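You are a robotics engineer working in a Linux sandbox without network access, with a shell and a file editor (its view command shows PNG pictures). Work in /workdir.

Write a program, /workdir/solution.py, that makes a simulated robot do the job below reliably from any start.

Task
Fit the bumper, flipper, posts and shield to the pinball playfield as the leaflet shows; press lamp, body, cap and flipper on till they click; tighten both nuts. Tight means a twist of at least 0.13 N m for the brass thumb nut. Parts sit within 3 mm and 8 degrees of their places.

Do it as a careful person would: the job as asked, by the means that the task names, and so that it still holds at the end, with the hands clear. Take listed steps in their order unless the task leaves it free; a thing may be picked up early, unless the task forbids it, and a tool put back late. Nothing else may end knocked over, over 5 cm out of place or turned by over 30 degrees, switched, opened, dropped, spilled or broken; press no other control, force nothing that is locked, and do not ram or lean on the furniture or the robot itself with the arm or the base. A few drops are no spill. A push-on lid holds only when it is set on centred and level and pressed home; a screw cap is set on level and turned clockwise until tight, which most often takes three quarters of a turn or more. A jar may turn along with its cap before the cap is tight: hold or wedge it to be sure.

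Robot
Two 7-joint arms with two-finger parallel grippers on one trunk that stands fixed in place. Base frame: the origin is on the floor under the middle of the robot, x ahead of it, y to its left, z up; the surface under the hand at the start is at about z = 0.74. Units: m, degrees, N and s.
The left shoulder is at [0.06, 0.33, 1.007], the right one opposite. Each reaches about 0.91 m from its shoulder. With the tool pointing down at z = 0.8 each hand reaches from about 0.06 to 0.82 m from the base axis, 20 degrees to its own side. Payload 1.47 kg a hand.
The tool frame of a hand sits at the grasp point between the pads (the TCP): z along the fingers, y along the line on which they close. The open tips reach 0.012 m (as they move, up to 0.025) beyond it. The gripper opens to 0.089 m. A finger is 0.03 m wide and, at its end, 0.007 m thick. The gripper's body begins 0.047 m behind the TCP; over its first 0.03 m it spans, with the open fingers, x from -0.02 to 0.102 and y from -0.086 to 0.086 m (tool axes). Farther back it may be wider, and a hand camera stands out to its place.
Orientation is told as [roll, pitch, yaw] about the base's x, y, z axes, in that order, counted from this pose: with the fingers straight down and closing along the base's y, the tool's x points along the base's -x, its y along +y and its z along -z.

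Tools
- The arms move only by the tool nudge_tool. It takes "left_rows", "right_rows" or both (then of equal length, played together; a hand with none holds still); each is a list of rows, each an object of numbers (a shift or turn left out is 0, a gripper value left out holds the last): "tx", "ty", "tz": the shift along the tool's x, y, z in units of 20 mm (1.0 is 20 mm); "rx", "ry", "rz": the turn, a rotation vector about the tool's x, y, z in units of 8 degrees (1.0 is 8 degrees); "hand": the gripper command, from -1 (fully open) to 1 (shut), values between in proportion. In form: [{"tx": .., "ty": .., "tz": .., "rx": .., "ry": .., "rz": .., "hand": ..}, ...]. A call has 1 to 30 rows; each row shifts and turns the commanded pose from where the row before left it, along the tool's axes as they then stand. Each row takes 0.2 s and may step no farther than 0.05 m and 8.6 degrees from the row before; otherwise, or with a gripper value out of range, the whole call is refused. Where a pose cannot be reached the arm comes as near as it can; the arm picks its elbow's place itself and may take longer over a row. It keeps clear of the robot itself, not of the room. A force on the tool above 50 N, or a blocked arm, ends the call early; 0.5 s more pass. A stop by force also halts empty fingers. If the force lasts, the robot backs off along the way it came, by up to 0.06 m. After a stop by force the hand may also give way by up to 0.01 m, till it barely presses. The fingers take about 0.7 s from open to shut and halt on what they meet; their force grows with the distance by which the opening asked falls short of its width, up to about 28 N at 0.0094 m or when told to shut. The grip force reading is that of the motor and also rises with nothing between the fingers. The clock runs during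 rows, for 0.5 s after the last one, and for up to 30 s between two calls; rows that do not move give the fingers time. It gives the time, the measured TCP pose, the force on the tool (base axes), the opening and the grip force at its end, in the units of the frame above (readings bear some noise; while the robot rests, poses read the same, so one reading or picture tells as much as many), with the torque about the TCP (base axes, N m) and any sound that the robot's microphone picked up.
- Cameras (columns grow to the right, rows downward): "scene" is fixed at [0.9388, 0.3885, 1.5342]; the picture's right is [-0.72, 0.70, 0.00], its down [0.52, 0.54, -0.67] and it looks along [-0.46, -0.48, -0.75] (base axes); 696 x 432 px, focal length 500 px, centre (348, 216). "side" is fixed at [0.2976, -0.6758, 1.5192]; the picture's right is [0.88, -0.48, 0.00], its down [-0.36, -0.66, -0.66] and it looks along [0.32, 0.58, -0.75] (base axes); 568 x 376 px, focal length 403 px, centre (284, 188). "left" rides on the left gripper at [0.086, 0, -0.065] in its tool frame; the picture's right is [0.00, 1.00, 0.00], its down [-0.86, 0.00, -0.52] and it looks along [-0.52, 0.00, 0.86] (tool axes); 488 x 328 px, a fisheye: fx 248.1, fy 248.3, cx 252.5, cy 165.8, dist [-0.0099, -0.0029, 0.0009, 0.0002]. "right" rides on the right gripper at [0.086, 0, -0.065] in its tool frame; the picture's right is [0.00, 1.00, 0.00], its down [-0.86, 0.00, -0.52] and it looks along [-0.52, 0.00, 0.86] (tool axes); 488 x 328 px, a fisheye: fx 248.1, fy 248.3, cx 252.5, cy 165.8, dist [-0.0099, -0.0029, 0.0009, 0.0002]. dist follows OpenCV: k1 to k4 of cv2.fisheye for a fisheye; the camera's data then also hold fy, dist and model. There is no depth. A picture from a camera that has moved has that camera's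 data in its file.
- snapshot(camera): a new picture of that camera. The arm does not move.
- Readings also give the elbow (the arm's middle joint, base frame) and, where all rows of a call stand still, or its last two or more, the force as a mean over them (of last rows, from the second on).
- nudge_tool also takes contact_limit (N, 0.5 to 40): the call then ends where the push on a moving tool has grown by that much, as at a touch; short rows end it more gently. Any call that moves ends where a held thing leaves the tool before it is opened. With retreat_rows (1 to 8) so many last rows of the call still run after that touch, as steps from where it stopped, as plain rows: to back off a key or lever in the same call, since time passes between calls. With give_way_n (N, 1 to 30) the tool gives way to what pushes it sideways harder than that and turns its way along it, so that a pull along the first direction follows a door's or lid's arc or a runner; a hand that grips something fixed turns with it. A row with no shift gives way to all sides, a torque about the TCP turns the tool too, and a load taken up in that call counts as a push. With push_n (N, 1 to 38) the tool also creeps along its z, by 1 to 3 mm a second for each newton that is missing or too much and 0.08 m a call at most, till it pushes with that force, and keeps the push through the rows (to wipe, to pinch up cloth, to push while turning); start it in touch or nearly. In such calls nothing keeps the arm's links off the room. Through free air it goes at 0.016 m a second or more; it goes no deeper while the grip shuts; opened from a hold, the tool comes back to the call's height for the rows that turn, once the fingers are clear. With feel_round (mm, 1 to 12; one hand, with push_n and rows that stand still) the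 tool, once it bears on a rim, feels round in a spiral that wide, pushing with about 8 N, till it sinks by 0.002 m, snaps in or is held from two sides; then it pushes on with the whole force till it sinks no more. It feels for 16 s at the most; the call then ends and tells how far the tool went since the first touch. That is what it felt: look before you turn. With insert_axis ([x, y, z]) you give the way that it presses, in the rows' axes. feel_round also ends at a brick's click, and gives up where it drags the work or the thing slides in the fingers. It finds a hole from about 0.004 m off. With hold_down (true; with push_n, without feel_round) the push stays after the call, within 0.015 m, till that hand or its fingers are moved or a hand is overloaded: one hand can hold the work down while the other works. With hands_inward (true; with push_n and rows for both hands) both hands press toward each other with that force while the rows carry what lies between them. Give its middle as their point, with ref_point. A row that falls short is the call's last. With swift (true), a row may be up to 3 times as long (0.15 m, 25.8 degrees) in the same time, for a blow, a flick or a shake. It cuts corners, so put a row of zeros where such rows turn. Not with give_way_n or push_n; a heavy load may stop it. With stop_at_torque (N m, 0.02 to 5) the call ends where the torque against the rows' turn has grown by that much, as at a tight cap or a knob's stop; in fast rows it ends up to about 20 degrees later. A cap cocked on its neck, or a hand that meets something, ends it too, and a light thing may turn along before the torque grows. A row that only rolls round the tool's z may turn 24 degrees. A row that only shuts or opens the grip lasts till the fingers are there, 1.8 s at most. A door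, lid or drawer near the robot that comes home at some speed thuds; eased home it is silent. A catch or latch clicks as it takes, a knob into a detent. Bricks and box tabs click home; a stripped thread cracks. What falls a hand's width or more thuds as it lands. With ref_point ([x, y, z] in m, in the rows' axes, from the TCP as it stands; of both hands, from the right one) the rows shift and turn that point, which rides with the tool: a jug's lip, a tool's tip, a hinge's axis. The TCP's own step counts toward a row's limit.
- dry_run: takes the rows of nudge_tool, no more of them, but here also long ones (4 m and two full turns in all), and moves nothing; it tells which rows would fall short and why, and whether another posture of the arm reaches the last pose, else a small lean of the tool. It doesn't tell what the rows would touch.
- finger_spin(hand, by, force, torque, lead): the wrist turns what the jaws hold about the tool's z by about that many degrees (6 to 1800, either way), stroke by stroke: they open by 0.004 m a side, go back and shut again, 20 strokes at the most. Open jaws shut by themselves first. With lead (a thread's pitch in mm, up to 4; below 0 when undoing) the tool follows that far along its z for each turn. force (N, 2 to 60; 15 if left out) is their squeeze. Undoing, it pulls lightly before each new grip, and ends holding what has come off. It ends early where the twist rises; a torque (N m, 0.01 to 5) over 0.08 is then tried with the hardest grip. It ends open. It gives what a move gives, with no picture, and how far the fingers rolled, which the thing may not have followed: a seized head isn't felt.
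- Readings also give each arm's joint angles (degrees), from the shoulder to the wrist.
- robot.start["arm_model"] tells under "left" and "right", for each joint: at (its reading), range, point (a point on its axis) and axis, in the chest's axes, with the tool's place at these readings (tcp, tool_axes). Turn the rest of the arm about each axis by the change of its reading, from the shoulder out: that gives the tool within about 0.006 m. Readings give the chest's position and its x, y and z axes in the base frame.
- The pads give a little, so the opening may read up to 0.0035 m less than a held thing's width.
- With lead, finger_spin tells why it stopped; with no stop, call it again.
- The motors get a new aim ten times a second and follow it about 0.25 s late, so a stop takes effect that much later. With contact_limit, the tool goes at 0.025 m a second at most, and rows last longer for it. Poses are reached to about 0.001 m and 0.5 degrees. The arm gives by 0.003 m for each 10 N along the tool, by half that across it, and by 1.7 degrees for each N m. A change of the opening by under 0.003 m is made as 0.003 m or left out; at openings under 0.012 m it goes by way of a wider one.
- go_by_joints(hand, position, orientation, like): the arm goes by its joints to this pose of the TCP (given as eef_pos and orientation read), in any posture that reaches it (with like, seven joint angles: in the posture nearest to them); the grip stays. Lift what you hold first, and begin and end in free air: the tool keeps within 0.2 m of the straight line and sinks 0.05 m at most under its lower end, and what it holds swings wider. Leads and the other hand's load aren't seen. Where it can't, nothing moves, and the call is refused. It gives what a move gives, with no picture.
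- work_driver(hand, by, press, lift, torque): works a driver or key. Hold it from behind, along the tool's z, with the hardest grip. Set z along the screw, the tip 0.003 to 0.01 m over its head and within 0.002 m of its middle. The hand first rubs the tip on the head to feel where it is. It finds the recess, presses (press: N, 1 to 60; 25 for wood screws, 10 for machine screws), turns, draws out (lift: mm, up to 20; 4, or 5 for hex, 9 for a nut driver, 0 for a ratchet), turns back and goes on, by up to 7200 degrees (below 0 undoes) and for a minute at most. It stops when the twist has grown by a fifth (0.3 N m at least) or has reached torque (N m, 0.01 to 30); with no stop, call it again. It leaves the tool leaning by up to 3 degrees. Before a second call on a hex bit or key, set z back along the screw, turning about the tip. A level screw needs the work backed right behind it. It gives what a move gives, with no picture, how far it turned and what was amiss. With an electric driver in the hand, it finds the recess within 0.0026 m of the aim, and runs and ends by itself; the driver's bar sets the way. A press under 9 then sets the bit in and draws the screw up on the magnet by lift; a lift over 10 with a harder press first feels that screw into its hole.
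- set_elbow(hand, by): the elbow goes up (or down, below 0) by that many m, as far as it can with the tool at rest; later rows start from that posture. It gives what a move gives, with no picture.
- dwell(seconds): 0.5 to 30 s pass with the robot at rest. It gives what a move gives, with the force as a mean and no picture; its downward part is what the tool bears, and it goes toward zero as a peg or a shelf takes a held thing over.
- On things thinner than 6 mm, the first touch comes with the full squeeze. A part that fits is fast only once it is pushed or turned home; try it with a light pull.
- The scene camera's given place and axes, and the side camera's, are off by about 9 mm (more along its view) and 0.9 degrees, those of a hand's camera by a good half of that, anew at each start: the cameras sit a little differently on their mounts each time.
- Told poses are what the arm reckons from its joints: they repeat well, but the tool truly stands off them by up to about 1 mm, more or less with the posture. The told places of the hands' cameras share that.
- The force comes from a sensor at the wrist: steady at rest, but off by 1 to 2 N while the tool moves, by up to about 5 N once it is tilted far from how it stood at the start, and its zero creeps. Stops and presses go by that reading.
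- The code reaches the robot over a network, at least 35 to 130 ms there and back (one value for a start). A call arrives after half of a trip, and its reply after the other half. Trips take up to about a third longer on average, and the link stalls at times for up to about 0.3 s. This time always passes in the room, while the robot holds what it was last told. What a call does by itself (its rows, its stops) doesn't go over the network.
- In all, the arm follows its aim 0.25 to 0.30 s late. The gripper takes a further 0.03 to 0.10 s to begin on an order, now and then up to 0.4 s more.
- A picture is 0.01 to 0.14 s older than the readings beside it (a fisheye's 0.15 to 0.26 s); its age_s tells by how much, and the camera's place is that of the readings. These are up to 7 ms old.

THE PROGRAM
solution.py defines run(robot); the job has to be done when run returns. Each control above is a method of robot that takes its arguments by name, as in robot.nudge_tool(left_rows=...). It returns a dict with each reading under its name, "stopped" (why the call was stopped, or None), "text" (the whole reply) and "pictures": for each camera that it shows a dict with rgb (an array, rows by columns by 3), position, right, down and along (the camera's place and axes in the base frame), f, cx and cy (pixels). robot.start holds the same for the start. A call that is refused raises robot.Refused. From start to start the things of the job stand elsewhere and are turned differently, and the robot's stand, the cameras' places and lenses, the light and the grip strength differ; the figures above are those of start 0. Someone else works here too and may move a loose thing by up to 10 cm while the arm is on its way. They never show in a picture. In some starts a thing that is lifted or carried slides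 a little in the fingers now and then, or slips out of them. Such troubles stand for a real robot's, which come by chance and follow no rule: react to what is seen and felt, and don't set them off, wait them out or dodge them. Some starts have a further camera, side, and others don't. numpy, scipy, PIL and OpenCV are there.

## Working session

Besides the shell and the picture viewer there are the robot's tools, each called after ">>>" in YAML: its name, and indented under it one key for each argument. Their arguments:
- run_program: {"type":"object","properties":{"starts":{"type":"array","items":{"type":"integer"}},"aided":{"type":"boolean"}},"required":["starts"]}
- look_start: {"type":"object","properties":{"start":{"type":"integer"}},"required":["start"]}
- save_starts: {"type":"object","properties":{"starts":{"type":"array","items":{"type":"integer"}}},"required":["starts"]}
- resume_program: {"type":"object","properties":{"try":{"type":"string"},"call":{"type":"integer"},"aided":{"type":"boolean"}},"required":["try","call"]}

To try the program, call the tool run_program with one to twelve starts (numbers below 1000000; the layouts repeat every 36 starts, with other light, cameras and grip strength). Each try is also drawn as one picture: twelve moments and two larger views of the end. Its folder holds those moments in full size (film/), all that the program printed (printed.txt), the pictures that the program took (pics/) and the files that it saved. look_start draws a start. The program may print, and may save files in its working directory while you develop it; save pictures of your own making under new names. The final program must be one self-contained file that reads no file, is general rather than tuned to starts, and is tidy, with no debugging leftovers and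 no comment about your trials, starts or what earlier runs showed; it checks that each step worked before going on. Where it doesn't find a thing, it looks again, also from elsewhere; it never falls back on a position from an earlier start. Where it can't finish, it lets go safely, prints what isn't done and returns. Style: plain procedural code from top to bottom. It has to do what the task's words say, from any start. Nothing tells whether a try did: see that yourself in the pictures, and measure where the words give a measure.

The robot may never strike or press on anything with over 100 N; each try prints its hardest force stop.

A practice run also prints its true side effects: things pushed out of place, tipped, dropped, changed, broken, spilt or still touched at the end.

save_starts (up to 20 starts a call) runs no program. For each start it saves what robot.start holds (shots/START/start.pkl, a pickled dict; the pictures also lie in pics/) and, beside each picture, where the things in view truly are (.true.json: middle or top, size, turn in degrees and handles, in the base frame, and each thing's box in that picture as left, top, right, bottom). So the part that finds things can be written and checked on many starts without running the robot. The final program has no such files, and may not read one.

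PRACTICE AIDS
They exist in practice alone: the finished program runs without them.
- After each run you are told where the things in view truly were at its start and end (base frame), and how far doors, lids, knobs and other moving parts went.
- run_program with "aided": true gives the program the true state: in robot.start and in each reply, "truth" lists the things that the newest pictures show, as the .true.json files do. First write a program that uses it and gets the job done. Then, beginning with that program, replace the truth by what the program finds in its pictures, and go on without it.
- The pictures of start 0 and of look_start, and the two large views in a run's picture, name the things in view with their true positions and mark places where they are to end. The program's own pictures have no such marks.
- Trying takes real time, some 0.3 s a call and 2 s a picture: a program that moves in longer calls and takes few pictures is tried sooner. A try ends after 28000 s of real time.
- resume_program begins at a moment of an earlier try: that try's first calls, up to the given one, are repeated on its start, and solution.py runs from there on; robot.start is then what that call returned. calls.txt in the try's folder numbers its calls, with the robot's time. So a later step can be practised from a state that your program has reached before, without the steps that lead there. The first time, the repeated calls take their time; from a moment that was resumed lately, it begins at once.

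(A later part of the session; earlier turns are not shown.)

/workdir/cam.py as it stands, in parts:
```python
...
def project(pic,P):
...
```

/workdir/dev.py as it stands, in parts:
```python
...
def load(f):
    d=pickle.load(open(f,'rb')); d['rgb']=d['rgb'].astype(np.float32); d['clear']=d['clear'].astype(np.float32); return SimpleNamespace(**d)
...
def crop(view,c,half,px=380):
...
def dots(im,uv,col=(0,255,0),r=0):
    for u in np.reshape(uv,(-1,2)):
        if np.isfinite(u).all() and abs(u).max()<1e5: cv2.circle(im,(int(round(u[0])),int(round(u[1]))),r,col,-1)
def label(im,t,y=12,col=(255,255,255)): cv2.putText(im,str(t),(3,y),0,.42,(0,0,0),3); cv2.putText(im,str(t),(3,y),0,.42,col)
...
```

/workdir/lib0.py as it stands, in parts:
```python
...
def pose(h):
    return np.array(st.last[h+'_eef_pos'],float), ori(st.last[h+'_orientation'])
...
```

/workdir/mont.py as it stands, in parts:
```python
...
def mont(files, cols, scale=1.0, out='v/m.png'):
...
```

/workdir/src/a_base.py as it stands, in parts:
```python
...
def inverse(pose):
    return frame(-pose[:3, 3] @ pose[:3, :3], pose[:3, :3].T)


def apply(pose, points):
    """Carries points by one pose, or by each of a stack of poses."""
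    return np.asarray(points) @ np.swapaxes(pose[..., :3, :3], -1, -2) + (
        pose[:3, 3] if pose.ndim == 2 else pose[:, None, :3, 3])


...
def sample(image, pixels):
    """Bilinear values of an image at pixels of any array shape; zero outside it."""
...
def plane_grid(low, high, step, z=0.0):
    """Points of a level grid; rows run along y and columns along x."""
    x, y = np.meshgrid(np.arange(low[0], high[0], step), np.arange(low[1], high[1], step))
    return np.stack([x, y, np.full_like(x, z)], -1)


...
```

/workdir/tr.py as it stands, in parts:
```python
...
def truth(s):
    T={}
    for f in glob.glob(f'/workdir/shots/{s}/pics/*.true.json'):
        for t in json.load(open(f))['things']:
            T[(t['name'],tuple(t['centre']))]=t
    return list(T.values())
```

```bash
cd /workdir && cat src/c_board.py src/d_calib.py && cat solution.py && cat tr.py mont.py show.py last.sh build.sh
```

```text
# ---------------------------------------------------------------- the playfield

BOARD_TOP = 0.034
BOARD_HALF = np.array([0.135, 0.085])
PRINT_SCALE = np.array([0.9926, 0.9885]) * MM
BUMPER_MM = (-72, 20)
DOTS_MM = ((0, 58), (6, 28), (12, -2))
STUDS_MM = ((58, 58), (102, 18), (108, 62))
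SHAFT_MM, FLIPPER_TIP_MM = (88, -34), (37.8, -63)
WORK_LOW, WORK_HIGH = np.array([0.2, -0.7]), np.array([1.1, 0.95])


def draw_print(step):
    """The playfield's print with a margin of table round it, as a coarse template."""
    fine = 0.001
    half = np.round((BOARD_HALF + 0.012) / step) * step
    x, y = np.moveaxis(plane_grid(-half + fine / 2, half, fine)[..., :2] / PRINT_SCALE, -1, 0)
    light = np.degrees(np.arctan2(y - BUMPER_MM[1], x - BUMPER_MM[0])) % 22.5 < 11.25
    image = np.where(light[..., None], (70, 135, 175), (60, 95, 140)).astype(np.float32)
    discs = [(BUMPER_MM, 48, (215, 210, 195)), (BUMPER_MM, 45, (205, 105, 75)),
             (BUMPER_MM, 39, (215, 210, 195)), (BUMPER_MM, 37, (60, 75, 100))]
    discs += [(dot, 10.5, (220, 195, 85)) for dot in DOTS_MM]
    discs += [(stud, 10, (190, 170, 120)) for stud in STUDS_MM]
    discs.append((np.mean(STUDS_MM, 0), 17, (190, 170, 120)))
    for inset, colour in ((0.8, (215, 210, 195)), (-0.8, (50, 65, 95))):
        for share in np.linspace(0, 1, 20):
            centre = np.add(np.multiply(SHAFT_MM, 1 - share), np.multiply(FLIPPER_TIP_MM, share))
            discs.append((centre, 15 - 5.7 * share + inset, colour))
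    discs.append((SHAFT_MM, 8, (190, 190, 190)))
    for centre, radius, colour in discs:
        image[np.hypot(x - centre[0], y - centre[1]) < radius] = colour
    image[(abs(x + 75) < 48) & (abs(y + 60) < 6)] = (125, 150, 170)
    image[(abs(x) > 135) | (abs(y) > 85)] = (165, 130, 90)
    return cv2.resize(image, None, fx=fine / step, fy=fine / step, interpolation=cv2.INTER_AREA)


def pattern(image, shown, width):
    """Local contrast of an image, freed from glare and brightness."""
    weight = shown.astype(np.float32)

    def smooth(values, sigma):
        total = cv2.GaussianBlur(values * weight[..., None], (0, 0), sigma).reshape(values.shape)
        return total / (cv2.GaussianBlur(weight, (0, 0), sigma)[..., None] + 1e-3)

    detail = smooth(image, 0.8) - smooth(image, width)
    energy = smooth((detail ** 2).mean(-1, keepdims=True), 1.5 * width)
    return (detail / np.sqrt(energy + 30) * weight[..., None]).astype(np.float32)


def match_print(view, near=None):
    """Searches a view for the playfield, anywhere or close to a pose; gives (pose, score)."""
    step = 0.004 if near is None else 0.002
    template = draw_print(step)
    template = pattern(template, np.ones(template.shape[:2], bool), 0.012 / step)
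    z = TABLE_Z + BOARD_TOP
    if near is None:
        grid = plane_grid((0.25, -0.5), (1.0, 0.7), step, z)
        yaws = np.arange(0, 360, 6)
    else:
        grid = plane_grid(near[:2, 3] - 0.2, near[:2, 3] + 0.2, step, z)
        yaws = heading(near[:, 0]) + np.arange(-8, 8.1, 2)
    image = pattern(*flatten(view, grid, 0.6), 0.012 / step)
    size = int(0.33 / step) | 1
    best = (None, -1.0)
    for yaw in yaws:
        spin = turn("z", yaw)[:2, :2]
        offset = (size - 1) / 2 - spin @ (np.array(template.shape[1::-1]) - 1) / 2
        turned = cv2.warpAffine(template, np.c_[spin, offset], (size, size))
        scores = cv2.matchTemplate(image, turned, cv2.TM_CCORR) / (turned ** 2).sum()
        row, column = np.unravel_index(scores.argmax(), scores.shape)
        if scores[row, column] > best[1]:
            best = (upright(*grid[row + size // 2, column + size // 2], yaw), scores[row, column])
    return best


def print_edges():
    """Points on the print's edges with their normals, colour steps and kinds."""
    groups = [(arc(BUMPER_MM, 36.85, 60), (1, 0.8, 0.6), "bold"),
              (arc(BUMPER_MM, 48, 72), (-1, -0.8, -0.5), "bold")]
    groups += [(arc(dot, 10.4, 20), (-1, -0.7, 0), "bold") for dot in DOTS_MM]
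    for stud, (start, end) in zip(STUDS_MM, ((25, 295), (155, 415), (-80, 165))):
        groups.append((arc(stud, 10, 14, start, end), (-1, -0.7, 0), "bold"))
    groups.append((rounded_outline((SHAFT_MM, FLIPPER_TIP_MM), (14.9, 9.3), 3.5), (1, 1, 0.8), "line"))
    covers = [(dot, 15) for dot in DOTS_MM + STUDS_MM] + [((90, 45), 26)]
    covers += [(centre, 18) for centre in np.linspace(SHAFT_MM, FLIPPER_TIP_MM, 4)]
    for ray in range(32):
        along = turn("z", 11.25 * ray)[:2, :2]
        points = BUMPER_MM + np.arange(53, 230, 5)[:, None] * along[:, 0]
        keep = (abs(points) < (130, 80)).all(1) & ~((points[:, 0] < -20) & (abs(points[:, 1] + 60) < 12))
        for centre, radius in covers:
            keep &= np.linalg.norm(points - centre, axis=1) > radius
        groups.append(((points[keep], np.tile(along[:, 1] * (-1) ** ray, (keep.sum(), 1))), (0.2, 1, 1), "ray"))
    corners = np.array([(135, 85), (-135, 85), (-135, -85), (135, -85)])
    groups.append((rounded_outline(corners, (0.1,) * 4, 9), (1, 0, -1), "rim"))
    counts = [len(points) for (points, _), _, _ in groups]
    return SimpleNamespace(
        points=lifted(np.vstack([points for (points, _), _, _ in groups]) * PRINT_SCALE),
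        normals=lifted(np.vstack([normals for (_, normals), _, _ in groups])),
        steps=np.repeat(unit([step for _, step, _ in groups]), counts, 0),
        kinds=np.repeat([kind for _, _, kind in groups], counts))


PRINT = print_edges()


def find_print_edges(view, board, reach):
    """Looks for each edge of the print within reach pixels of where the pose puts it."""
    pixels = project(view, apply(board, PRINT.points))
    along = unit(project(view, apply(board, PRINT.points + 1e-4 * np.cross(UP, PRINT.normals))) - pixels)
    across = along[:, ::-1] * (-1, 1)
    offsets = np.arange(-reach - 3, reach + 3.01, 0.25)
    line = pixels[:, None] + offsets[:, None] * across[:, None]
    colours = sample(view.rgb, line[:, :, None] + np.arange(-1.5, 2)[:, None] * along[:, None, None]).mean(2)
    profile = np.einsum("nsc,nc->ns", colours, PRINT.steps)
    response = 4 * gaussian_filter1d(profile, 3, order=1)
    thin = PRINT.kinds == "line"
    response[thin] = -16 * gaussian_filter1d(profile[thin] - profile[thin].mean(1, keepdims=True), 4, order=2)
    response = response[:, 12:-12]
    peak = response[:, 1:-1].argmax(1) + 1
    before, top, after = (response[np.arange(len(peak)), peak + i] for i in (-1, 0, 1))
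    shown = sample(view.clear, line).min(1) > 0.9
    found = shown & (top >= before) & (top >= after) & (top > 1.0)
    offset = offsets[12:][peak] + 0.125 * (before - after) / np.minimum(before - 2 * top + after, -1e-6)
    return pixels + offset[:, None] * across, across, found, shown


def track_print(view, board, reaches=(5, 3, 2), slack=(4, 4, 2, 0.3, 0.3, 1.5)):
    """Refines the playfield's pose in one view; slack tells how far off it may be."""
    x = np.zeros(6)
    for reach in reaches:
        pixels, across, found, shown = find_print_edges(view, board @ twist(x), reach)
        used = PRINT.kinds != ("ray" if reach > 5 else "rim")
        found &= used
        points, pixels, across = PRINT.points[found], pixels[found], across[found]

        def misses(x):
            return ((project(view, apply(board @ twist(x), points)) - pixels) * across).sum(1)

        def costs(x):
            return np.r_[soften(misses(x) * 6 / reach), x / slack]

        if found.sum() < 40:
            return SimpleNamespace(pose=board, count=0, share=0.0)
        x = least_squares(costs, x, method="lm", max_nfev=70).x
    good = abs(misses(x)) < 0.5
    return SimpleNamespace(pose=board @ twist(x), points=points[good], pixels=pixels[good], across=across[good],
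                           count=good.sum(), share=good.sum() / (shown & used).sum())


def soften(misses):
    """Residuals whose squares grow only slowly for outliers."""
    return np.sign(misses) * np.sqrt(np.log1p(misses ** 2))


# ---------------------------------------------------------------- calibrating the hand cameras

def locate_print(view, near):
    """The playfield's pose in a view whose camera may be a centimetre or two off."""
    rough, _ = match_print(view, near)
    return track_print(view, rough, (10, 7, 4, 2.5, 2), (15, 15, 15, 2, 2, 4))


def fit_mount(views, tracks):
    """The camera's true place on its hand and the playfield's pose, from several views of the print."""
    first = tracks[0].pose
    guess = upright(*first[:2, 3], TABLE_Z + BOARD_TOP, heading(first[:, 0]))
    sway = np.array([0.25, 0.25, 0.25, 0.04, 0.04, 0.04])

    def costs(x):
        board = guess @ twist(x[6:12])
        terms = [x[:12] / (10, 10, 15, 1, 1, 1, 50, 50, 3, 0.15, 0.15, 10), x[12:] / np.tile(sway, len(views))]
        for i, (view, track) in enumerate(zip(views, tracks)):
            to_camera = inverse(view.told @ twist(x[:6])) @ board @ twist(x[12 + 6 * i:18 + 6 * i])
            misses = ((to_pixels(view, apply(to_camera, track.points)) - track.pixels) * track.across).sum(1)
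            terms.append(misses / 0.6)
        return np.concatenate(terms)

    x = least_squares(costs, np.zeros(12 + 6 * len(views)), method="lm", max_nfev=600).x
    return twist(x[:6]), guess @ twist(x[6:12]), abs(x[12:].reshape(-1, 6)[:, :3]).max(1) * MM
import sys
sys.path.insert(0,'/workdir')
from dev import *
def run(robot):
    job=begin(robot); L,R=job.arms['left'],job.arms['right']
    T=robot.start['truth']; n=start_no()
    b=first_board(job)
    def rep(arm,tag):
        e=untwist(inverse(frame(arm.aim[:3,3]))@tool_now(job,arm)@frame(rotation=arm.aim[:3,:3].T))
        print(tag,'pos',reading(job,arm,'eef_pos')*1000,'err',e.round(1),'F',reading(job,arm,'force'),'t',job.state['clock'],job.state['stopped'])
    if n in (0,21,11,3):
        park(job,R); bL=calib(job,L,b); arm=L
        t=[t for t in T if 'kicker' in t['name']][0]; c=np.array(t['centre']); az=heading(c-arm.shoulder)
        poses=[tool_pose(c,az,30)@shift(-0.05,0,-0.06)]+[tool_pose(c+(0,0,0.06),az+a,0)@shift(-0.0,0,0) for a in (165,120,60,0,-60,-120)]
        poses+=[tool_pose(c+(0,0,0.075),az+a,-20)@shift(0.05,0,0.0) for a in (-150,-100,100,150)]
        go(job,arm,shift(z=0.08)@poses[0])
        for i,p in enumerate(poses):
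            if i: glide(job,arm,shift(z=0.05)@arm.aim,0.04)
            if go(job,arm,shift(z=0.05)@p):
                st=glide(job,arm,p,0.025); save(f'p_ring_{i}',look(job,arm),truth=t)
                if st: print(i,st)
    elif n==5:
        park(job,L); bR=calib(job,R,b); park(job,R); bL=calib(job,L,b)
        go(job,L,tool_pose((0.48,0.12,1.0),90,-50))
        for i,(az,w) in enumerate([(0,0.089),(90,0.089),(90,0.04),(90,0.0),(-90,0.0),(-90,0.089),(165,0.02)]):
            go(job,R,tool_pose((0.48,-0.07,0.90),az,0)); set_opening(job,R,w)
            save(f'g_{i}',look(job,L),other=tool_now(job,R),w=reading(job,R,'opening'))
        go(job,L,tool_pose((0.48,0.07,0.93),90,-50))
        for i,(az,w) in enumerate([(0,0.02),(-90,0.02),(-90,0.06)]):
            go(job,R,tool_pose((0.48,0.0,0.905),az,0)); set_opening(job,R,w)
            save(f'g_{i+7}',look(job,L),other=tool_now(job,R),w=reading(job,R,'opening'))
    else:
        park(job,L); bR=calib(job,R,b); arm=R
        yaw=heading(bR[:,0]); c=apply(bR,[-0.02,-0.055,0])
        top=tool_pose(c+(0,0,0.035),yaw+90,0)
        go(job,R,shift(z=0.05)@top)
        for i,w in enumerate((0.089,0.075,0.06,0.045,0.03,0.015,0.002)):
            set_opening(job,R,w); glide(job,R,top); rep(R,'hover'); save(f'f_{i}',look(job,R)); rep(R,'settled')
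            glide(job,R,shift(z=-0.03)@top,0.005 if i%2 else 0.002,contact_limit=3); rep(R,f'touch {w}')
            if i==0: print(job.state['text'])
            settle(job); rep(R,'after')
            glide(job,R,top)
        for tilt,az in ((0,yaw+90),(25,20)):
            p=tool_pose(c+(0.06,0,0.1),az,tilt); go(job,R,p); settle(job); rep(R,'go')
            for d in [(0,0,-20),(1,0,0),(0,1,0),(-0.5,0,0),(-0.5,0,0),(0,-0.5,0),(0,-0.5,0),(0,0,-3),(0,0,-3),(0,0,-3),(0,0,-3),(0,0,-3),(3,3,0),(-3,-3,0)]:
                glide(job,R,shift(*np.array(d)*MM)@R.aim,0.005); rep(R,d); settle(job); rep(R,'   s')
        p=tool_pose(apply(bR,[-0.02,-0.11,0.012]),yaw+90,0); go(job,R,shift(z=0.08)@p); glide(job,R,p)
        for i in range(10):
            glide(job,R,shift(*bR[:3,1]*0.002)@R.aim,0.002,contact_limit=10); rep(R,'push')
            if job.state['stopped']: break
import json,glob
def truth(s):
    T={}
    for f in glob.glob(f'/workdir/shots/{s}/pics/*.true.json'):
        for t in json.load(open(f))['things']:
            T[(t['name'],tuple(t['centre']))]=t
    return list(T.values())
import sys, cv2, numpy as np
def mont(files, cols, scale=1.0, out='v/m.png'):
    ims=[cv2.imread(f) if isinstance(f,str) else f for f in files]
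    ims=[cv2.resize(i,None,fx=scale,fy=scale,interpolation=cv2.INTER_AREA if scale<1 else cv2.INTER_CUBIC) for i in ims]
    h=max(i.shape[0] for i in ims); w=max(i.shape[1] for i in ims)
    rows=(len(ims)+cols-1)//cols
    M=np.zeros((rows*h,cols*w,3),np.uint8)
    for k,i in enumerate(ims):
        M[k//cols*h:k//cols*h+i.shape[0],k%cols*w:k%cols*w+i.shape[1]]=i
    cv2.imwrite(out,M)
if __name__=='__main__':
    mont(sys.argv[4:],int(sys.argv[1]),float(sys.argv[2]),sys.argv[3])
import sys,pickle,cv2
from mont import mont
ims=[]
for f in sys.argv[3:]:
    im=pickle.load(open(f,'rb'))['pic']['rgb'][...,::-1].copy() if f.endswith('pkl') else cv2.imread(f)
    cv2.putText(im,f.split('/')[-1].split('.')[0],(3,12),0,.4,(255,255,255)); ims.append(im)
mont(ims,int(sys.argv[1]),float(sys.argv[2]))
ls -d /workdir/runs/* | sort | tail -${1:-1}
cd /workdir; cat src/[a-y]_*.py > core.py
```

```bash
cd /workdir && cat runs/007_start12/printed.txt | cut -c1-400 | head -90; ls start0/pics
```

```text
[(500, 0.97), (502, 0.96), (482, 0.94), (450, 0.88), (488, 0.92), (474, 0.91)]
right mount [-0.242  4.238  3.116  0.134 -0.573 -0.49 ] board [ 649.757  -58.618  774.034   -0.025   -0.032 -102.242] [0.234 0.226 0.109 0.389 0.141 0.177]
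hover pos [599.6 -27.3 808.4] err [-0.6  0.1 -0.6  0.2  0.3  0. ] F [ 0.2 -0.2  0.4] t 32.8 None
settled pos [599.6 -27.3 808.8] err [-0.6  0.1 -0.2  0.2  0.3  0. ] F [0.3 0.  0.2] t 33.9 None
touch 0.089 pos [600.3 -27.5 786. ] err [0. 0. 0. 0. 0. 0.] F [0.2 0.2 0.6] t 37.2 stopped in row 13 (right hand): the force on the tool changed by as much as was asked; the commanded pose now lies on the row's line, as far along as the tool got
clock: 37.2
left_eef_pos: [0.33, 0.5, 1.08]
left_orientation: [0.0, 0.2, -150.0]
left_force: [0.0, 0.1, 0.0]
left_ft_torque: [0.0, 0.0, 0.0]
left_opening: 0.0888
left_finger_force: 0.1
left_joint angles: [-31.5, -31.1, -0.5, 127.1, -0.3, 83.9, -1.9]
left_elbow: [-0.0308, 0.2751, 1.285]
right_eef_pos: [0.6003, -0.0275, 0.786]
right_orientation: [0.0, -0.3, 167.7]
right_force: [0.2, 0.2, 0.6]
right_ft_torque: [-0.02, 0.01, 0.02]
right_opening: 0.0888
right_finger_force: 0.4
right_joint angles: [30.2, 41.0, -1.3, 89.0, 1.3, 50.2, 40.6]
right_elbow: [0.261, -0.214, 1.1939]
right joints allow a turn about the tool's z of: [160.0, -240.0]
chest position: [-0.0002, -0.0001, 1.007]
chest axes: [[1.0, 0.0, 0.0], [0.0, 1.0, 0.0], [0.0, 0.0, 1.0]]
stopped in row 13 (right hand): the force on the tool changed by as much as was asked; the commanded pose now lies on the row's line, as far along as the tool got
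after pos [600.3 -27.6 786. ] err [ 0.  -0.1  0.   0.1 -0.  -0. ] F [ 0.1 -0.1  0.3] t 38.3 None
hover pos [599.8 -27.9 808.9] err [-0.4 -0.5 -0.1 -0.2 -0.4  0. ] F [ 0.2 -0.1  0.2] t 41.1 None
settled pos [599.8 -27.9 808.9] err [-0.4 -0.5 -0.1 -0.2 -0.4  0. ] F [ 0.2 -0.1  0.1] t 42.2 None
touch 0.075 pos [600.1 -27.7 791.3] err [0. 0. 0. 0. 0. 0.] F [ 0.1 -0.2  0.3] t 44.1 stopped in row 6 (right hand): the force on the tool changed by as much as was asked; the commanded pose now lies on the row's line, as far along as the tool got
after pos [600.  -27.7 791.3] err [-0.1  0.   0.   0.   0.   0. ] F [ 0.2 -0.1  0.2] t 45.2 None
hover pos [600.5 -26.9 808.6] err [ 0.3  0.5 -0.4  0.  -0.   0. ] F [ 0.1 -0.2  0. ] t 48.3 None
settled pos [600.5 -26.9 808.6] err [ 0.3  0.5 -0.4  0.  -0.   0. ] F [ 0.2 -0.1 -0.1] t 49.4 None
touch 0.06 pos [600.2 -27.3 794.7] err [0. 0. 0. 0. 0. 0.] F [ 0.2 -0.1  0.8] t 52.1 stopped in row 10 (right hand): the force on the tool changed by as much as was asked; the commanded pose now lies on the row's line, as far along as the tool got
after pos [600.2 -27.3 794.8] err [0.  0.  0.1 0.  0.  0. ] F [ 0.1 -0.2  0.4] t 53.2 None
hover pos [600.4 -27.5 808.8] err [ 0.2 -0.1 -0.2  0.1 -0.   0. ] F [0.3 0.  0.1] t 55.9 None
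settled pos [600.4 -27.5 808.8] err [ 0.2 -0.1 -0.2  0.1 -0.   0. ] F [0.1 0.  0.1] t 57.0 None
touch 0.045 pos [600.4 -27.3 797.4] err [0. 0. 0. 0. 0. 0.] F [ 0.4 -0.2  0.3] t 58.6 stopped in row 4 (right hand): the force on the tool changed by as much as was asked; the commanded pose now lies on the row's line, as far along as the tool got
after pos [600.5 -27.3 797.4] err [0.1 0.  0.  0.  0.  0. ] F [ 0.5 -0.1  0.4] t 59.7 None
hover pos [600.6 -27.4 808.6] err [ 0.4  0.  -0.4  0.1 -0.   0. ] F [ 0.3 -0.1  0.1] t 62.3 None
settled pos [600.6 -27.4 808.6] err [ 0.4  0.  -0.4  0.1 -0.   0. ] F [0.4 0.  0.2] t 63.4 None
touch 0.03 pos [600.2 -27.7 798.8] err [0. 0. 0. 0. 0. 0.] F [ 0.2 -0.1  1.3] t 65.6 stopped in row 7 (right hand): the force on the tool changed by as much as was asked; the commanded pose now lies on the row's line, as far along as the tool got
after pos [600.2 -27.7 798.8] err [0. 0. 0. 0. 0. 0.] F [ 0.1 -0.1  1.2] t 66.7 None
hover pos [600.2 -27.1 808.8] err [-0.   0.3 -0.2  0.1 -0.   0. ] F [ 0.4 -0.3  0. ] t 69.3 None
settled pos [600.2 -27.1 808.8] err [-0.   0.3 -0.2  0.1 -0.   0. ] F [ 0.5 -0.3  0.1] t 70.5 None
touch 0.015 pos [600.4 -27.  799. ] err [0. 0. 0. 0. 0. 0.] F [ 0.2 -0.2  0.3] t 72.0 stopped in row 4 (right hand): the force on the tool changed by as much as was asked; the commanded pose now lies on the row's line, as far along as the tool got
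after pos [600.5 -27.  799. ] err [ 0.1  0.   0.   0.1 -0.  -0. ] F [ 0.3 -0.1  0.2] t 73.1 None
hover pos [599.7 -27.4 808.8] err [-0.5  0.  -0.2  0.1 -0.   0. ] F [ 0.3 -0.4  0.1] t 75.9 None
settled pos [599.7 -27.4 808.8] err [-0.5  0.  -0.2  0.1 -0.   0. ] F [ 0.4 -0.3  0. ] t 77.1 None
touch 0.002 pos [600.  -27.2 798.4] err [0. 0. 0. 0. 0. 0.] F [-0.2 -0.5  2.4] t 79.4 stopped in row 8 (right hand): the force on the tool changed by as much as was asked; the commanded pose now lies on the row's line, as far along as the tool got
after pos [600.1 -27.2 798.5] err [0.1 0.  0.1 0.  0.  0. ] F [ 0.5 -0.1  0.2] t 80.5 None
go pos [660.  -27.7 873.7] err [-0.2 -0.3 -0.3  0.  -0.   0. ] F [ 0.4 -0.1  0.3] t 84.3 None
(0, 0, -20) pos [660.4 -27.5 854.1] err [ 0.2 -0.1  0.1  0.   0.1  0. ] F [ 0.3 -0.2  0.2] t 85.7 None
   s pos [660.4 -27.5 854.2] err [ 0.2 -0.1  0.2  0.  -0.   0. ] F [ 0.4 -0.2  0.3] t 86.8 None
(1, 0, 0) pos [661.3 -27.4 854.5] err [0.1 0.  0.5 0.  0.1 0. ] F [ 0.2 -0.1  0.2] t 87.7 None
   s pos [661.2 -27.4 854.3] err [-0.   0.   0.3  0.  -0.   0. ] F [ 0.2 -0.1  0.2] t 88.8 None
(0, 1, 0) pos [660.8 -26.1 854. ] err [-0.4  0.3 -0.   0.  -0.   0. ] F [0.3 0.  0.1] t 89.6 None
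   s pos [660.9 -26.2 854. ] err [-0.3  0.2 -0.   0.  -0.   0. ] F [ 0.3 -0.1  0.1] t 90.7 None
(-0.5, 0, 0) pos [660.9 -26.2 854. ] err [ 0.2  0.2 -0.   0.  -0.   0. ] F [ 0.3 -0.2  0.1] t 91.5 None
   s pos [660.9 -26.2 854. ] err [ 0.2  0.2 -0.   0.  -0.   0. ] F [ 0.4 -0.2  0.1] t 92.6 None
(-0.5, 0, 0) pos [660.9 -26.2 854. ] err [ 0.7  0.2 -0.   0.  -0.   0. ] F [ 0.3 -0.2  0.1] t 93.4 None
   s pos [660.9 -26.2 854. ] err [ 0.7  0.2 -0.   0.  -0.   0. ] F [ 0.4 -0.1  0.1] t 94.5 None
(0, -0.5, 0) pos [659.8 -26.8 854. ] err [-0.4  0.1 -0.   0.  -0.   0. ] F [ 0.3 -0.2  0.2] t 95.3 None
   s pos [659.8 -26.8 854.1] err [-0.4  0.1  0.1  0.  -0.   0. ] F [ 0.2 -0.2  0.1] t 96.4 None
(0, -0.5, 0) pos [660.  -27.6 854.1] err [-0.2 -0.2  0.1  0.   0.1  0. ] F [ 0.2 -0.1  0.1] t 97.2 None
   s pos [660.  -27.5 854.2] err [-0.2 -0.1  0.2  0.   0.1  0. ] F [ 0.2 -0.2  0.1] t 98.3 None
(0, 0, -3) pos [660.5 -27.8 850.7] err [ 0.3 -0.4 -0.3  0.   0.1  0. ] F [ 0.4 -0.1  0.2] t 99.1 None
   s pos [660.5 -27.7 851. ] err [ 0.3 -0.3 -0.   0.  -0.   0. ] F [ 0.4 -0.2  0.3] t 100.2 None
(0, 0, -3) pos [660.3 -27.7 847.9] err [ 0.1 -0.3 -0.1  0.   0.1  0. ] F [ 0.5 -0.2  0. ] t 101.1 None
   s pos [660.4 -27.7 848.2] err [ 0.2 -0.3  0.2  0.  -0.   0. ] F [0.6 0.1 0. ] t 102.2 None
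(0, 0, -3) pos [660.4 -27.6 844.5] err [ 0.2 -0.2 -0.5  0.   0.1  0. ] F [ 0.4 -0.1  0.2] t 103.0 None
   s pos [660.5 -27.6 845. ] err [ 0.3 -0.2 -0.   0.  -0.   0. ] F [0.5 0.  0. ] t 104.1 None
(0, 0, -3) pos [660.  -27.7 842.2] err [-0.2 -0.3  0.2  0.1 -0.   0. ] F [ 0.5 -0.2  0.3] t 104.9 None
   s pos [659.9 -27.7 842. ] err [-0.3 -0.3 -0.   0.  -0.   0. ] F [ 0.4 -0.1 -0.1] t 106.0 None
(0, 0, -3) pos [659.7 -27.8 838.3] err [-0.5 -0.4 -0.7  0.   0.1  0. ] F [ 0.6 -0.1  0.2] t 106.9 None
   s pos [659.9 -27.8 838.9] err [-0.3 -0.4 -0.1  0.  -0.   0. ] F [ 0.7 -0.3 -0.1] t 108.0 None
(3, 3, 0) pos [663.  -24.1 839.1] err [-0.2  0.3  0.1  0.   0.1  0. ] F [ 0.6 -0.2  0.1] t 108.8 None
   s pos [662.9 -24.3 838.9] err [-0.3  0.1 -0.1  0.  -0.   0. ] F [ 0.5 -0.3  0.1] t 109.9 None
(-3, -3, 0) pos [660.5 -27.9 838.7] err [ 0.3 -0.5 -0.3  0.   0.1  0. ] F [ 0.3 -0.1 -0.2] t 110.8 None
   s pos [660.3 -27.8 838.9] err [ 0.1 -0.4 -0.1  0.  -0.   0. ] F [0.5 0.1 0. ] t 111.9 None
go pos [660.2 -27.1 873.9] err [-0.   0.3 -0.1  0.   0.   0. ] F [ 0.7 -0.1  0. ] t 114.6 None
(0, 0, -20) pos [660.2 -27.2 853.6] err [-0.   0.2 -0.4  0.   0.   0. ] F [ 0.6 -0.1  0.6] t 116.0 None
   s pos [660.2 -27.1 854. ] err [-0.   0.3 -0.   0.   0.   0. ] F [0.6 0.  0.3] t 117.1 None
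(1, 0, 0) pos [661.2 -26.8 853.9] err [-0.   0.6 -0.1  0.   0.   0. ] F [ 0.6 -0.1  0.2] t 117.9 None
   s pos [661.1 -26.8 854. ] err [-0.1  0.6 -0.   0.   0.   0. ] F [ 0.6 -0.1  0.1] t 119.0 None
(0, 1, 0) pos [661.1 -26.8 853.9] err [-0.1 -0.4 -0.1  0.   0.   0. ] F [ 0.7 -0.2  0.1] t 119.8 None
   s pos [661.1 -26.8 853.9] err [-0.1 -0.4 -0.1  0.   0.   0. ] F [0.7 0.  0.2] t 120.9 None
(-0.5, 0, 0) pos [661.1 -26.8 853.9] err [ 0.4 -0.4 -0.1  0.   0.   0. ] F [0.6 0.  0.1] t 121.7 None
   s pos [661.1 -26.8 854. ] err [ 0.4 -0.4 -0.   0.   0.   0. ] F [ 0.7 -0.1  0.2] t 122.8 None
(-0.5, 0, 0) pos [660.  -26.4 853.6] err [-0.2  0.  -0.4  0.   0.   0. ] F [ 0.4 -0.3  0.1] t 123.8 None
000_left.json
000_left.png
000_right.json
000_right.png
000_scene.json
000_scene.png
000_side.json
000_side.png
```

View /workdir/start0/pics/000_scene.png

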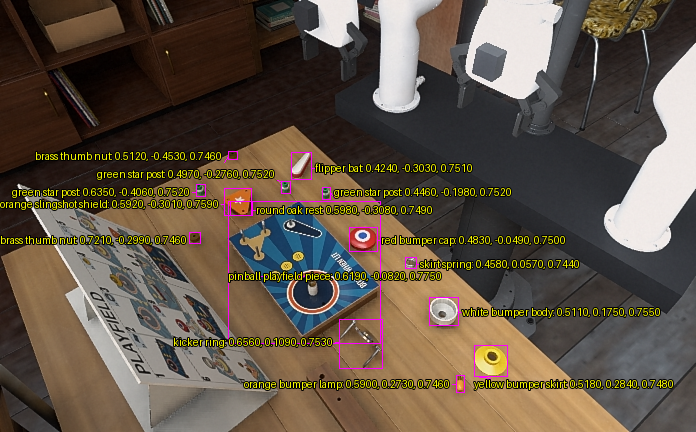

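```bash
cd /workdir && cat > t13.py <<'E'
from dev import *
ims=[]
for i in range(10):
    v=load(f'runs/007_start5/g_{i}.pkl'); im=cv2.resize(v.rgb.astype(np.uint8)[...,::-1],None,fx=1,fy=1); label(im,f'{i} {v.w}'); ims.append(im)
for i in (0,2,4,6,5):
    v=load(f'runs/007_start12/f_{i}.pkl'); im=v.rgb.astype(np.uint8)[...,::-1].copy(); label(im,f'{i} {v.opening}'); ims.append(im)
mont(ims,3)
ims=[]
for s in (0,21,11,3):
  for i in (0,1,3,4,5,7,9):
    try: v=load(f'runs/007_start{s}/p_ring_{i}.pkl')
    except Exception as e: ims.append(np.zeros((10,10,3),np.uint8)); continue
    im,pr=crop(v,v.truth['centre'],0.055,280); label(im,f'{s} {i}'); ims.append(im)
  print(v.truth)
mont(ims,7,out='v/m2.png')
E
python3 t13.py
```

```text
{'name': 'kicker ring', 'centre': [0.656, 0.109, 0.753], 'size': [0.074, 0.056, 0.044], 'yaw': -97.0, 'tilt': 57, 'foot_top_z': [0.717, 0.788]}
{'name': 'kicker ring', 'centre': [0.654, 0.4, 0.766], 'size': [0.074, 0.056, 0.044], 'yaw': -98.0, 'tilt': 3, 'foot_top_z': [0.743, 0.789]}
{'name': 'kicker ring', 'centre': [0.678, 0.379, 0.758], 'size': [0.074, 0.056, 0.044], 'yaw': 37.0, 'tilt': 36, 'foot_top_z': [0.724, 0.793]}
{'name': 'kicker ring', 'centre': [0.627, 0.628, 0.762], 'size': [0.074, 0.056, 0.044], 'yaw': 64.0, 'tilt': 0, 'foot_top_z': [0.74, 0.784]}
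```

View /workdir/v/m.png

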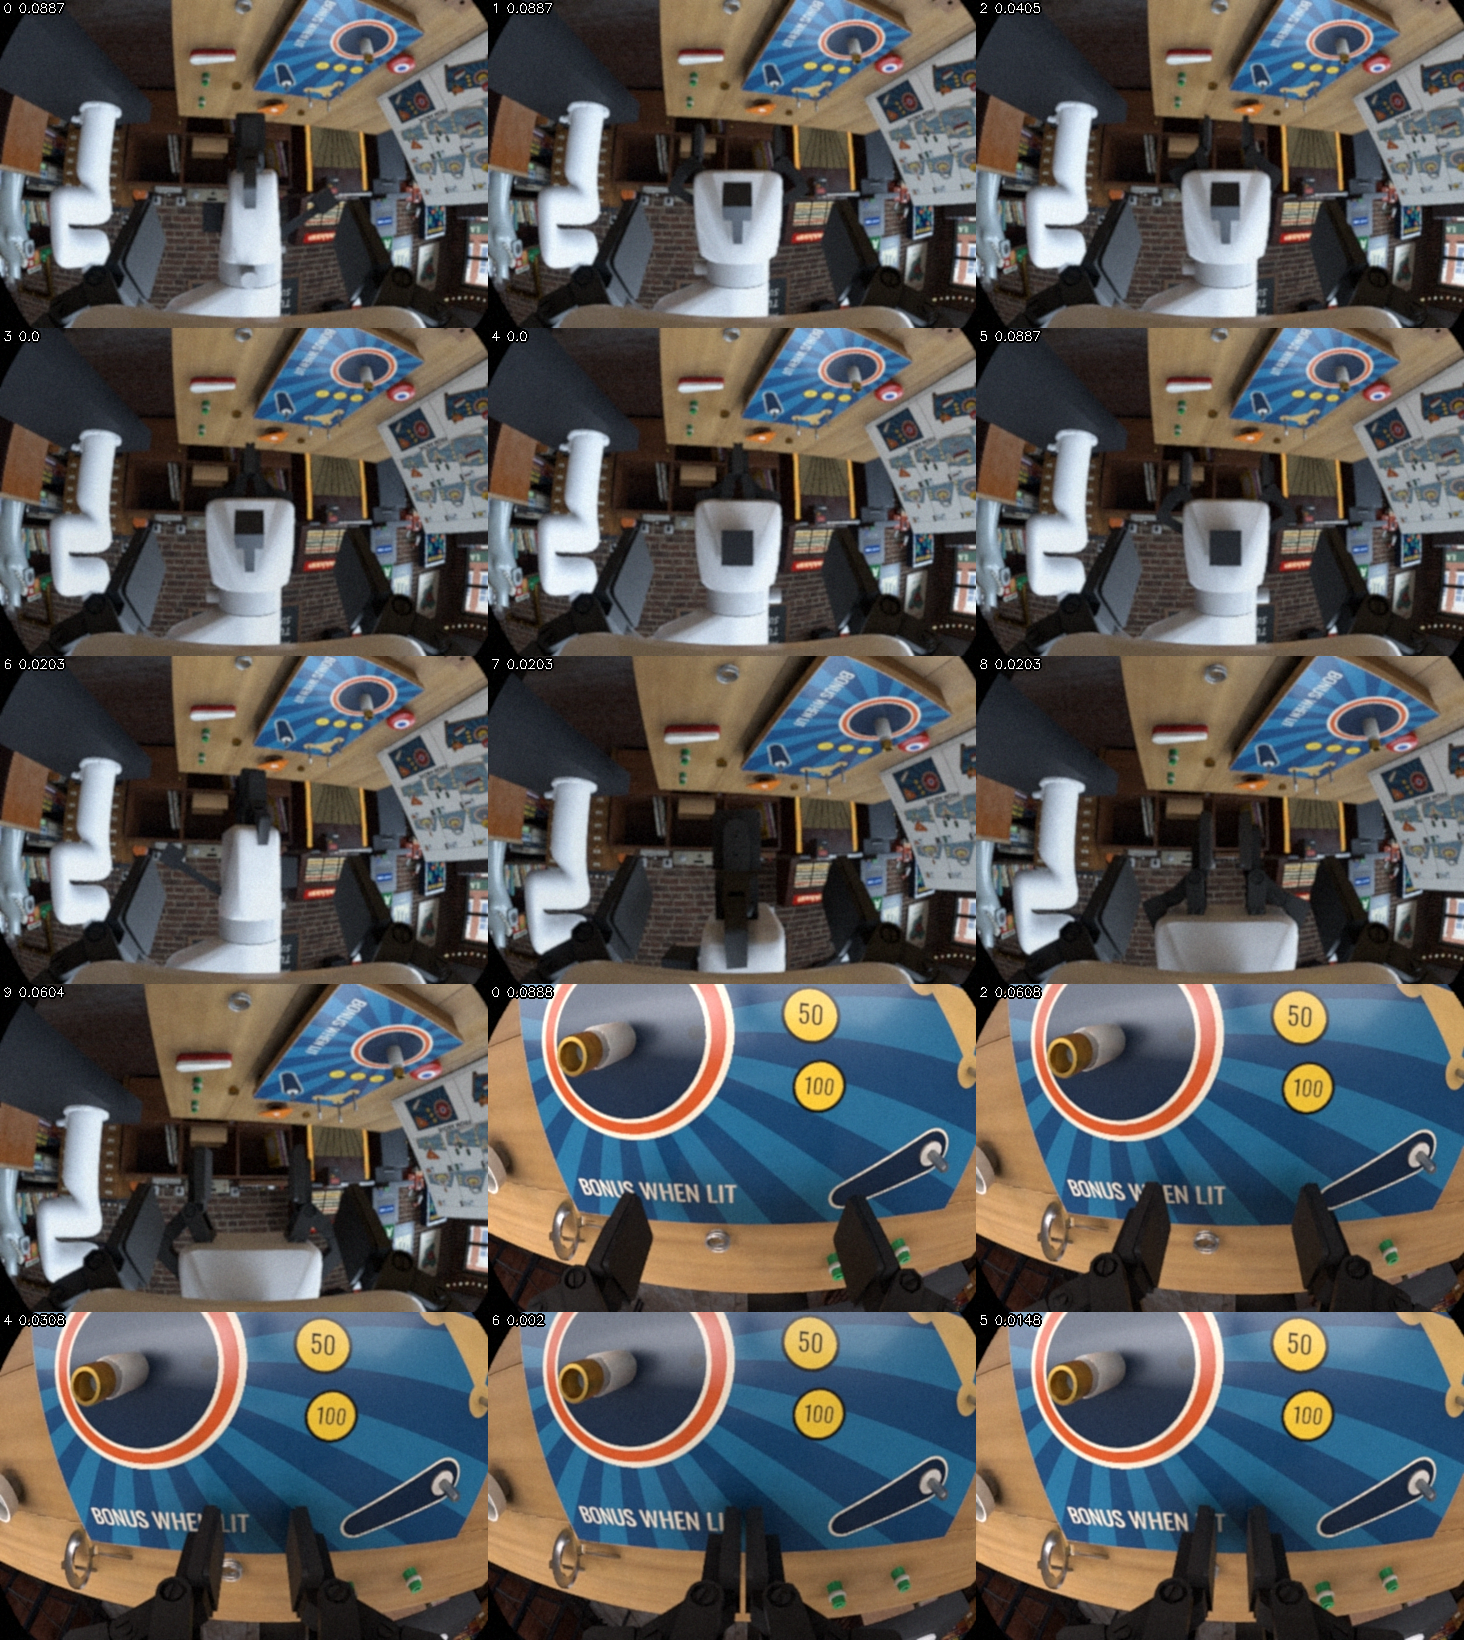

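View /workdir/v/m2.png

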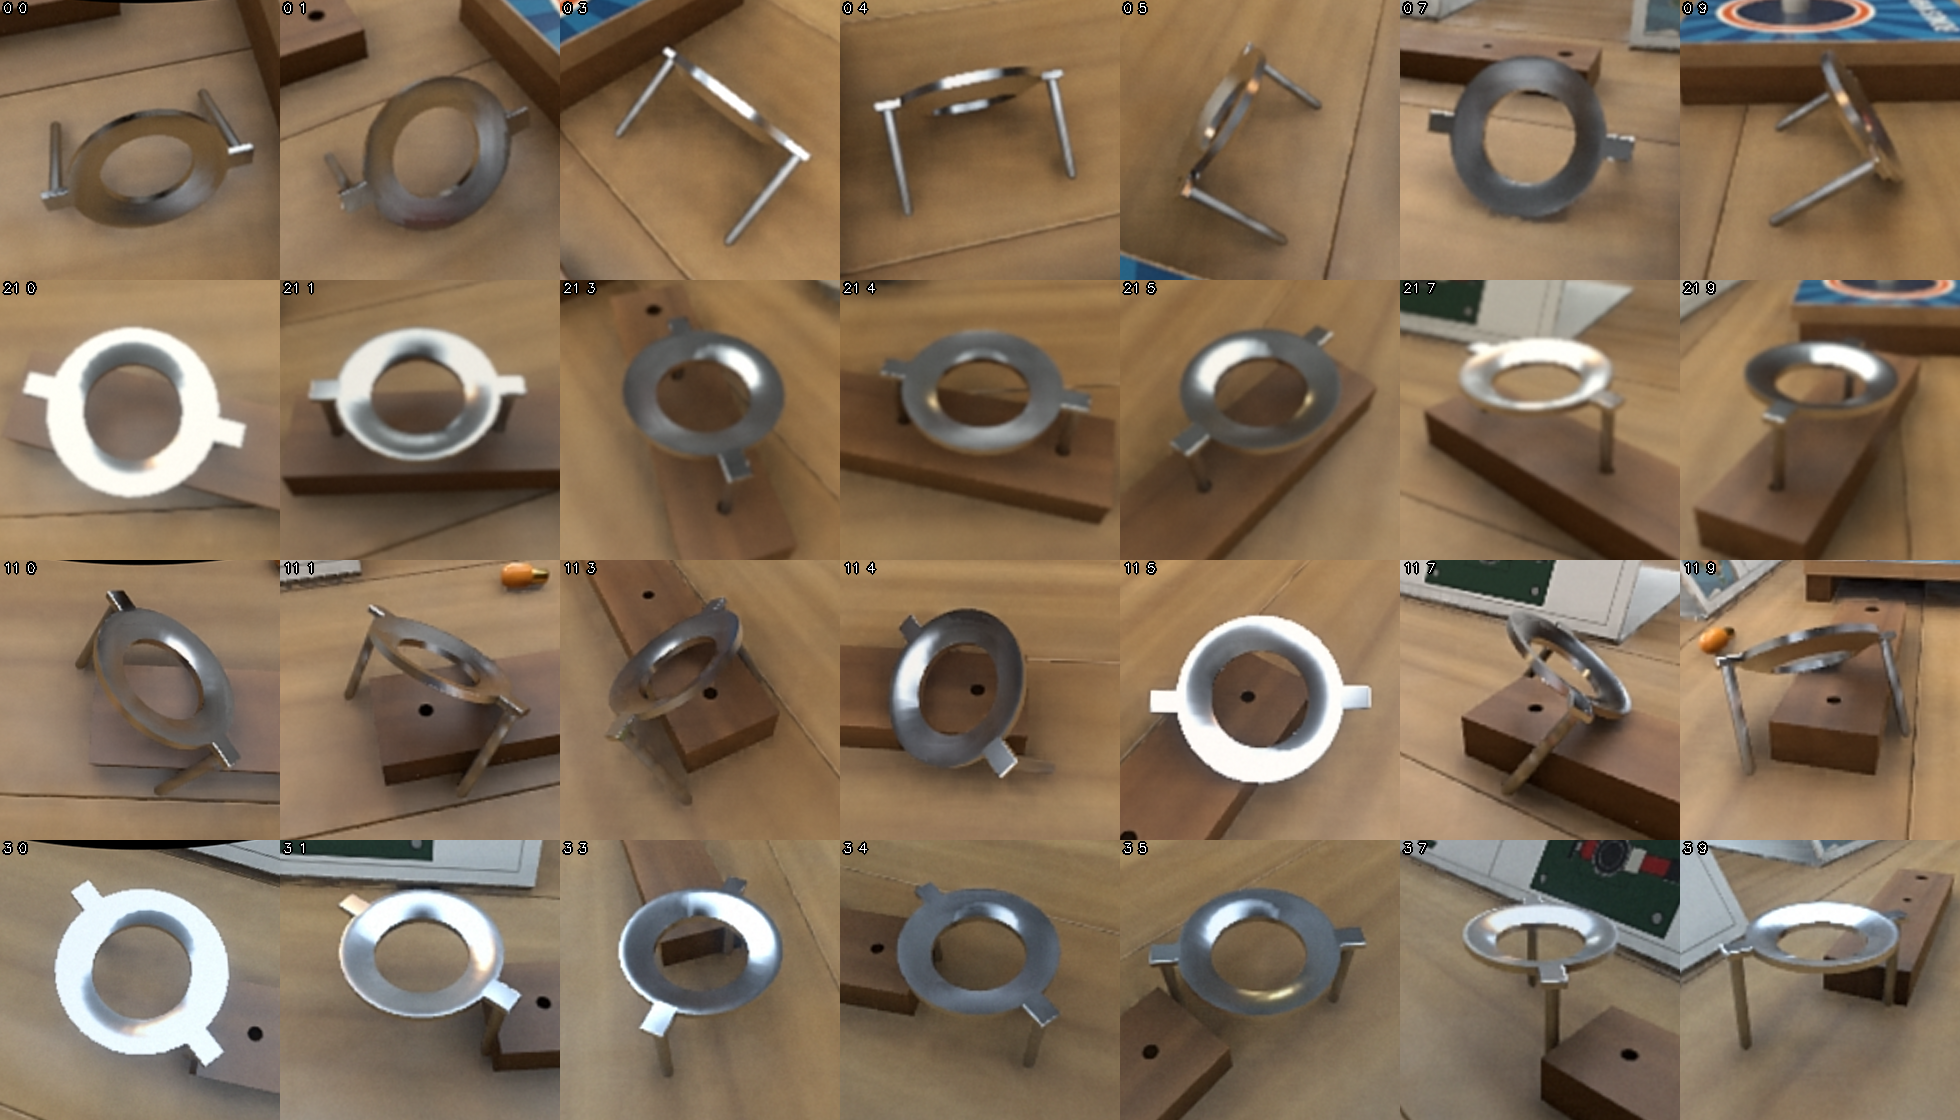

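```bash
cd /workdir && cat > t14.py <<'E'
from dev import *
ims=[]
def plane(v,T,ax,off,lo,hi,step=0.0004):
    g=plane_grid(lo,hi,step); P=np.zeros(g.shape); P[...,ax]=g[...,0]; P[...,2]=g[...,1]; P[...,1-ax]=off
    im=sample(v.rgb,project(v,apply(T,P))); im=(255*(im/255)**0.5).astype(np.uint8)[...,::-1].copy()
    for x in np.arange(np.ceil(lo[0]*100)/100,hi[0],0.01):
        for y in np.arange(np.ceil(lo[1]*100)/100,hi[1],0.01):
            big=abs(round(x*100))%5==0 and abs(round(y*100))%5==0
            dots(im,[( (x-lo[0])/step,(y-lo[1])/step)],(0,0,255) if big else (0,255,0),2 if big else 1)
    return im
for i,ax in ((7,0),(8,1),(9,1)):
    v=load(f'runs/007_start5/g_{i}.pkl'); c=apply(inverse(v.other),v.pose[:3,3]); print(i,c,v.w)
    im=plane(v,v.other,ax,np.sign(c[1-ax])*0.015,(-0.1,-0.1),(0.1,0.04),0.00033); label(im,f'{i} {v.w}'); ims.append(im)
for i,ax in ((0,0),(1,1),(3,1)):
    v=load(f'runs/007_start5/g_{i}.pkl'); c=apply(inverse(v.other),v.pose[:3,3]); print(i,c,v.w)
    im=plane(v,v.other,ax,np.sign(c[1-ax])*0.012,(-0.15,-0.25),(0.15,0.04),0.0005); label(im,f'{i} {v.w}'); ims.append(im)
mont(ims,3)
E
python3 t14.py
```

```text
7 [ 0.002 -0.18  -0.006] 0.0203
8 [-0.181 -0.001 -0.006] 0.0203
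9 [-0.181 -0.001 -0.006] 0.0604
0 [ 0.    -0.3   -0.083] 0.0887
1 [ 0.301  0.002 -0.083] 0.0887
3 [ 0.301  0.002 -0.083] 0.0
```

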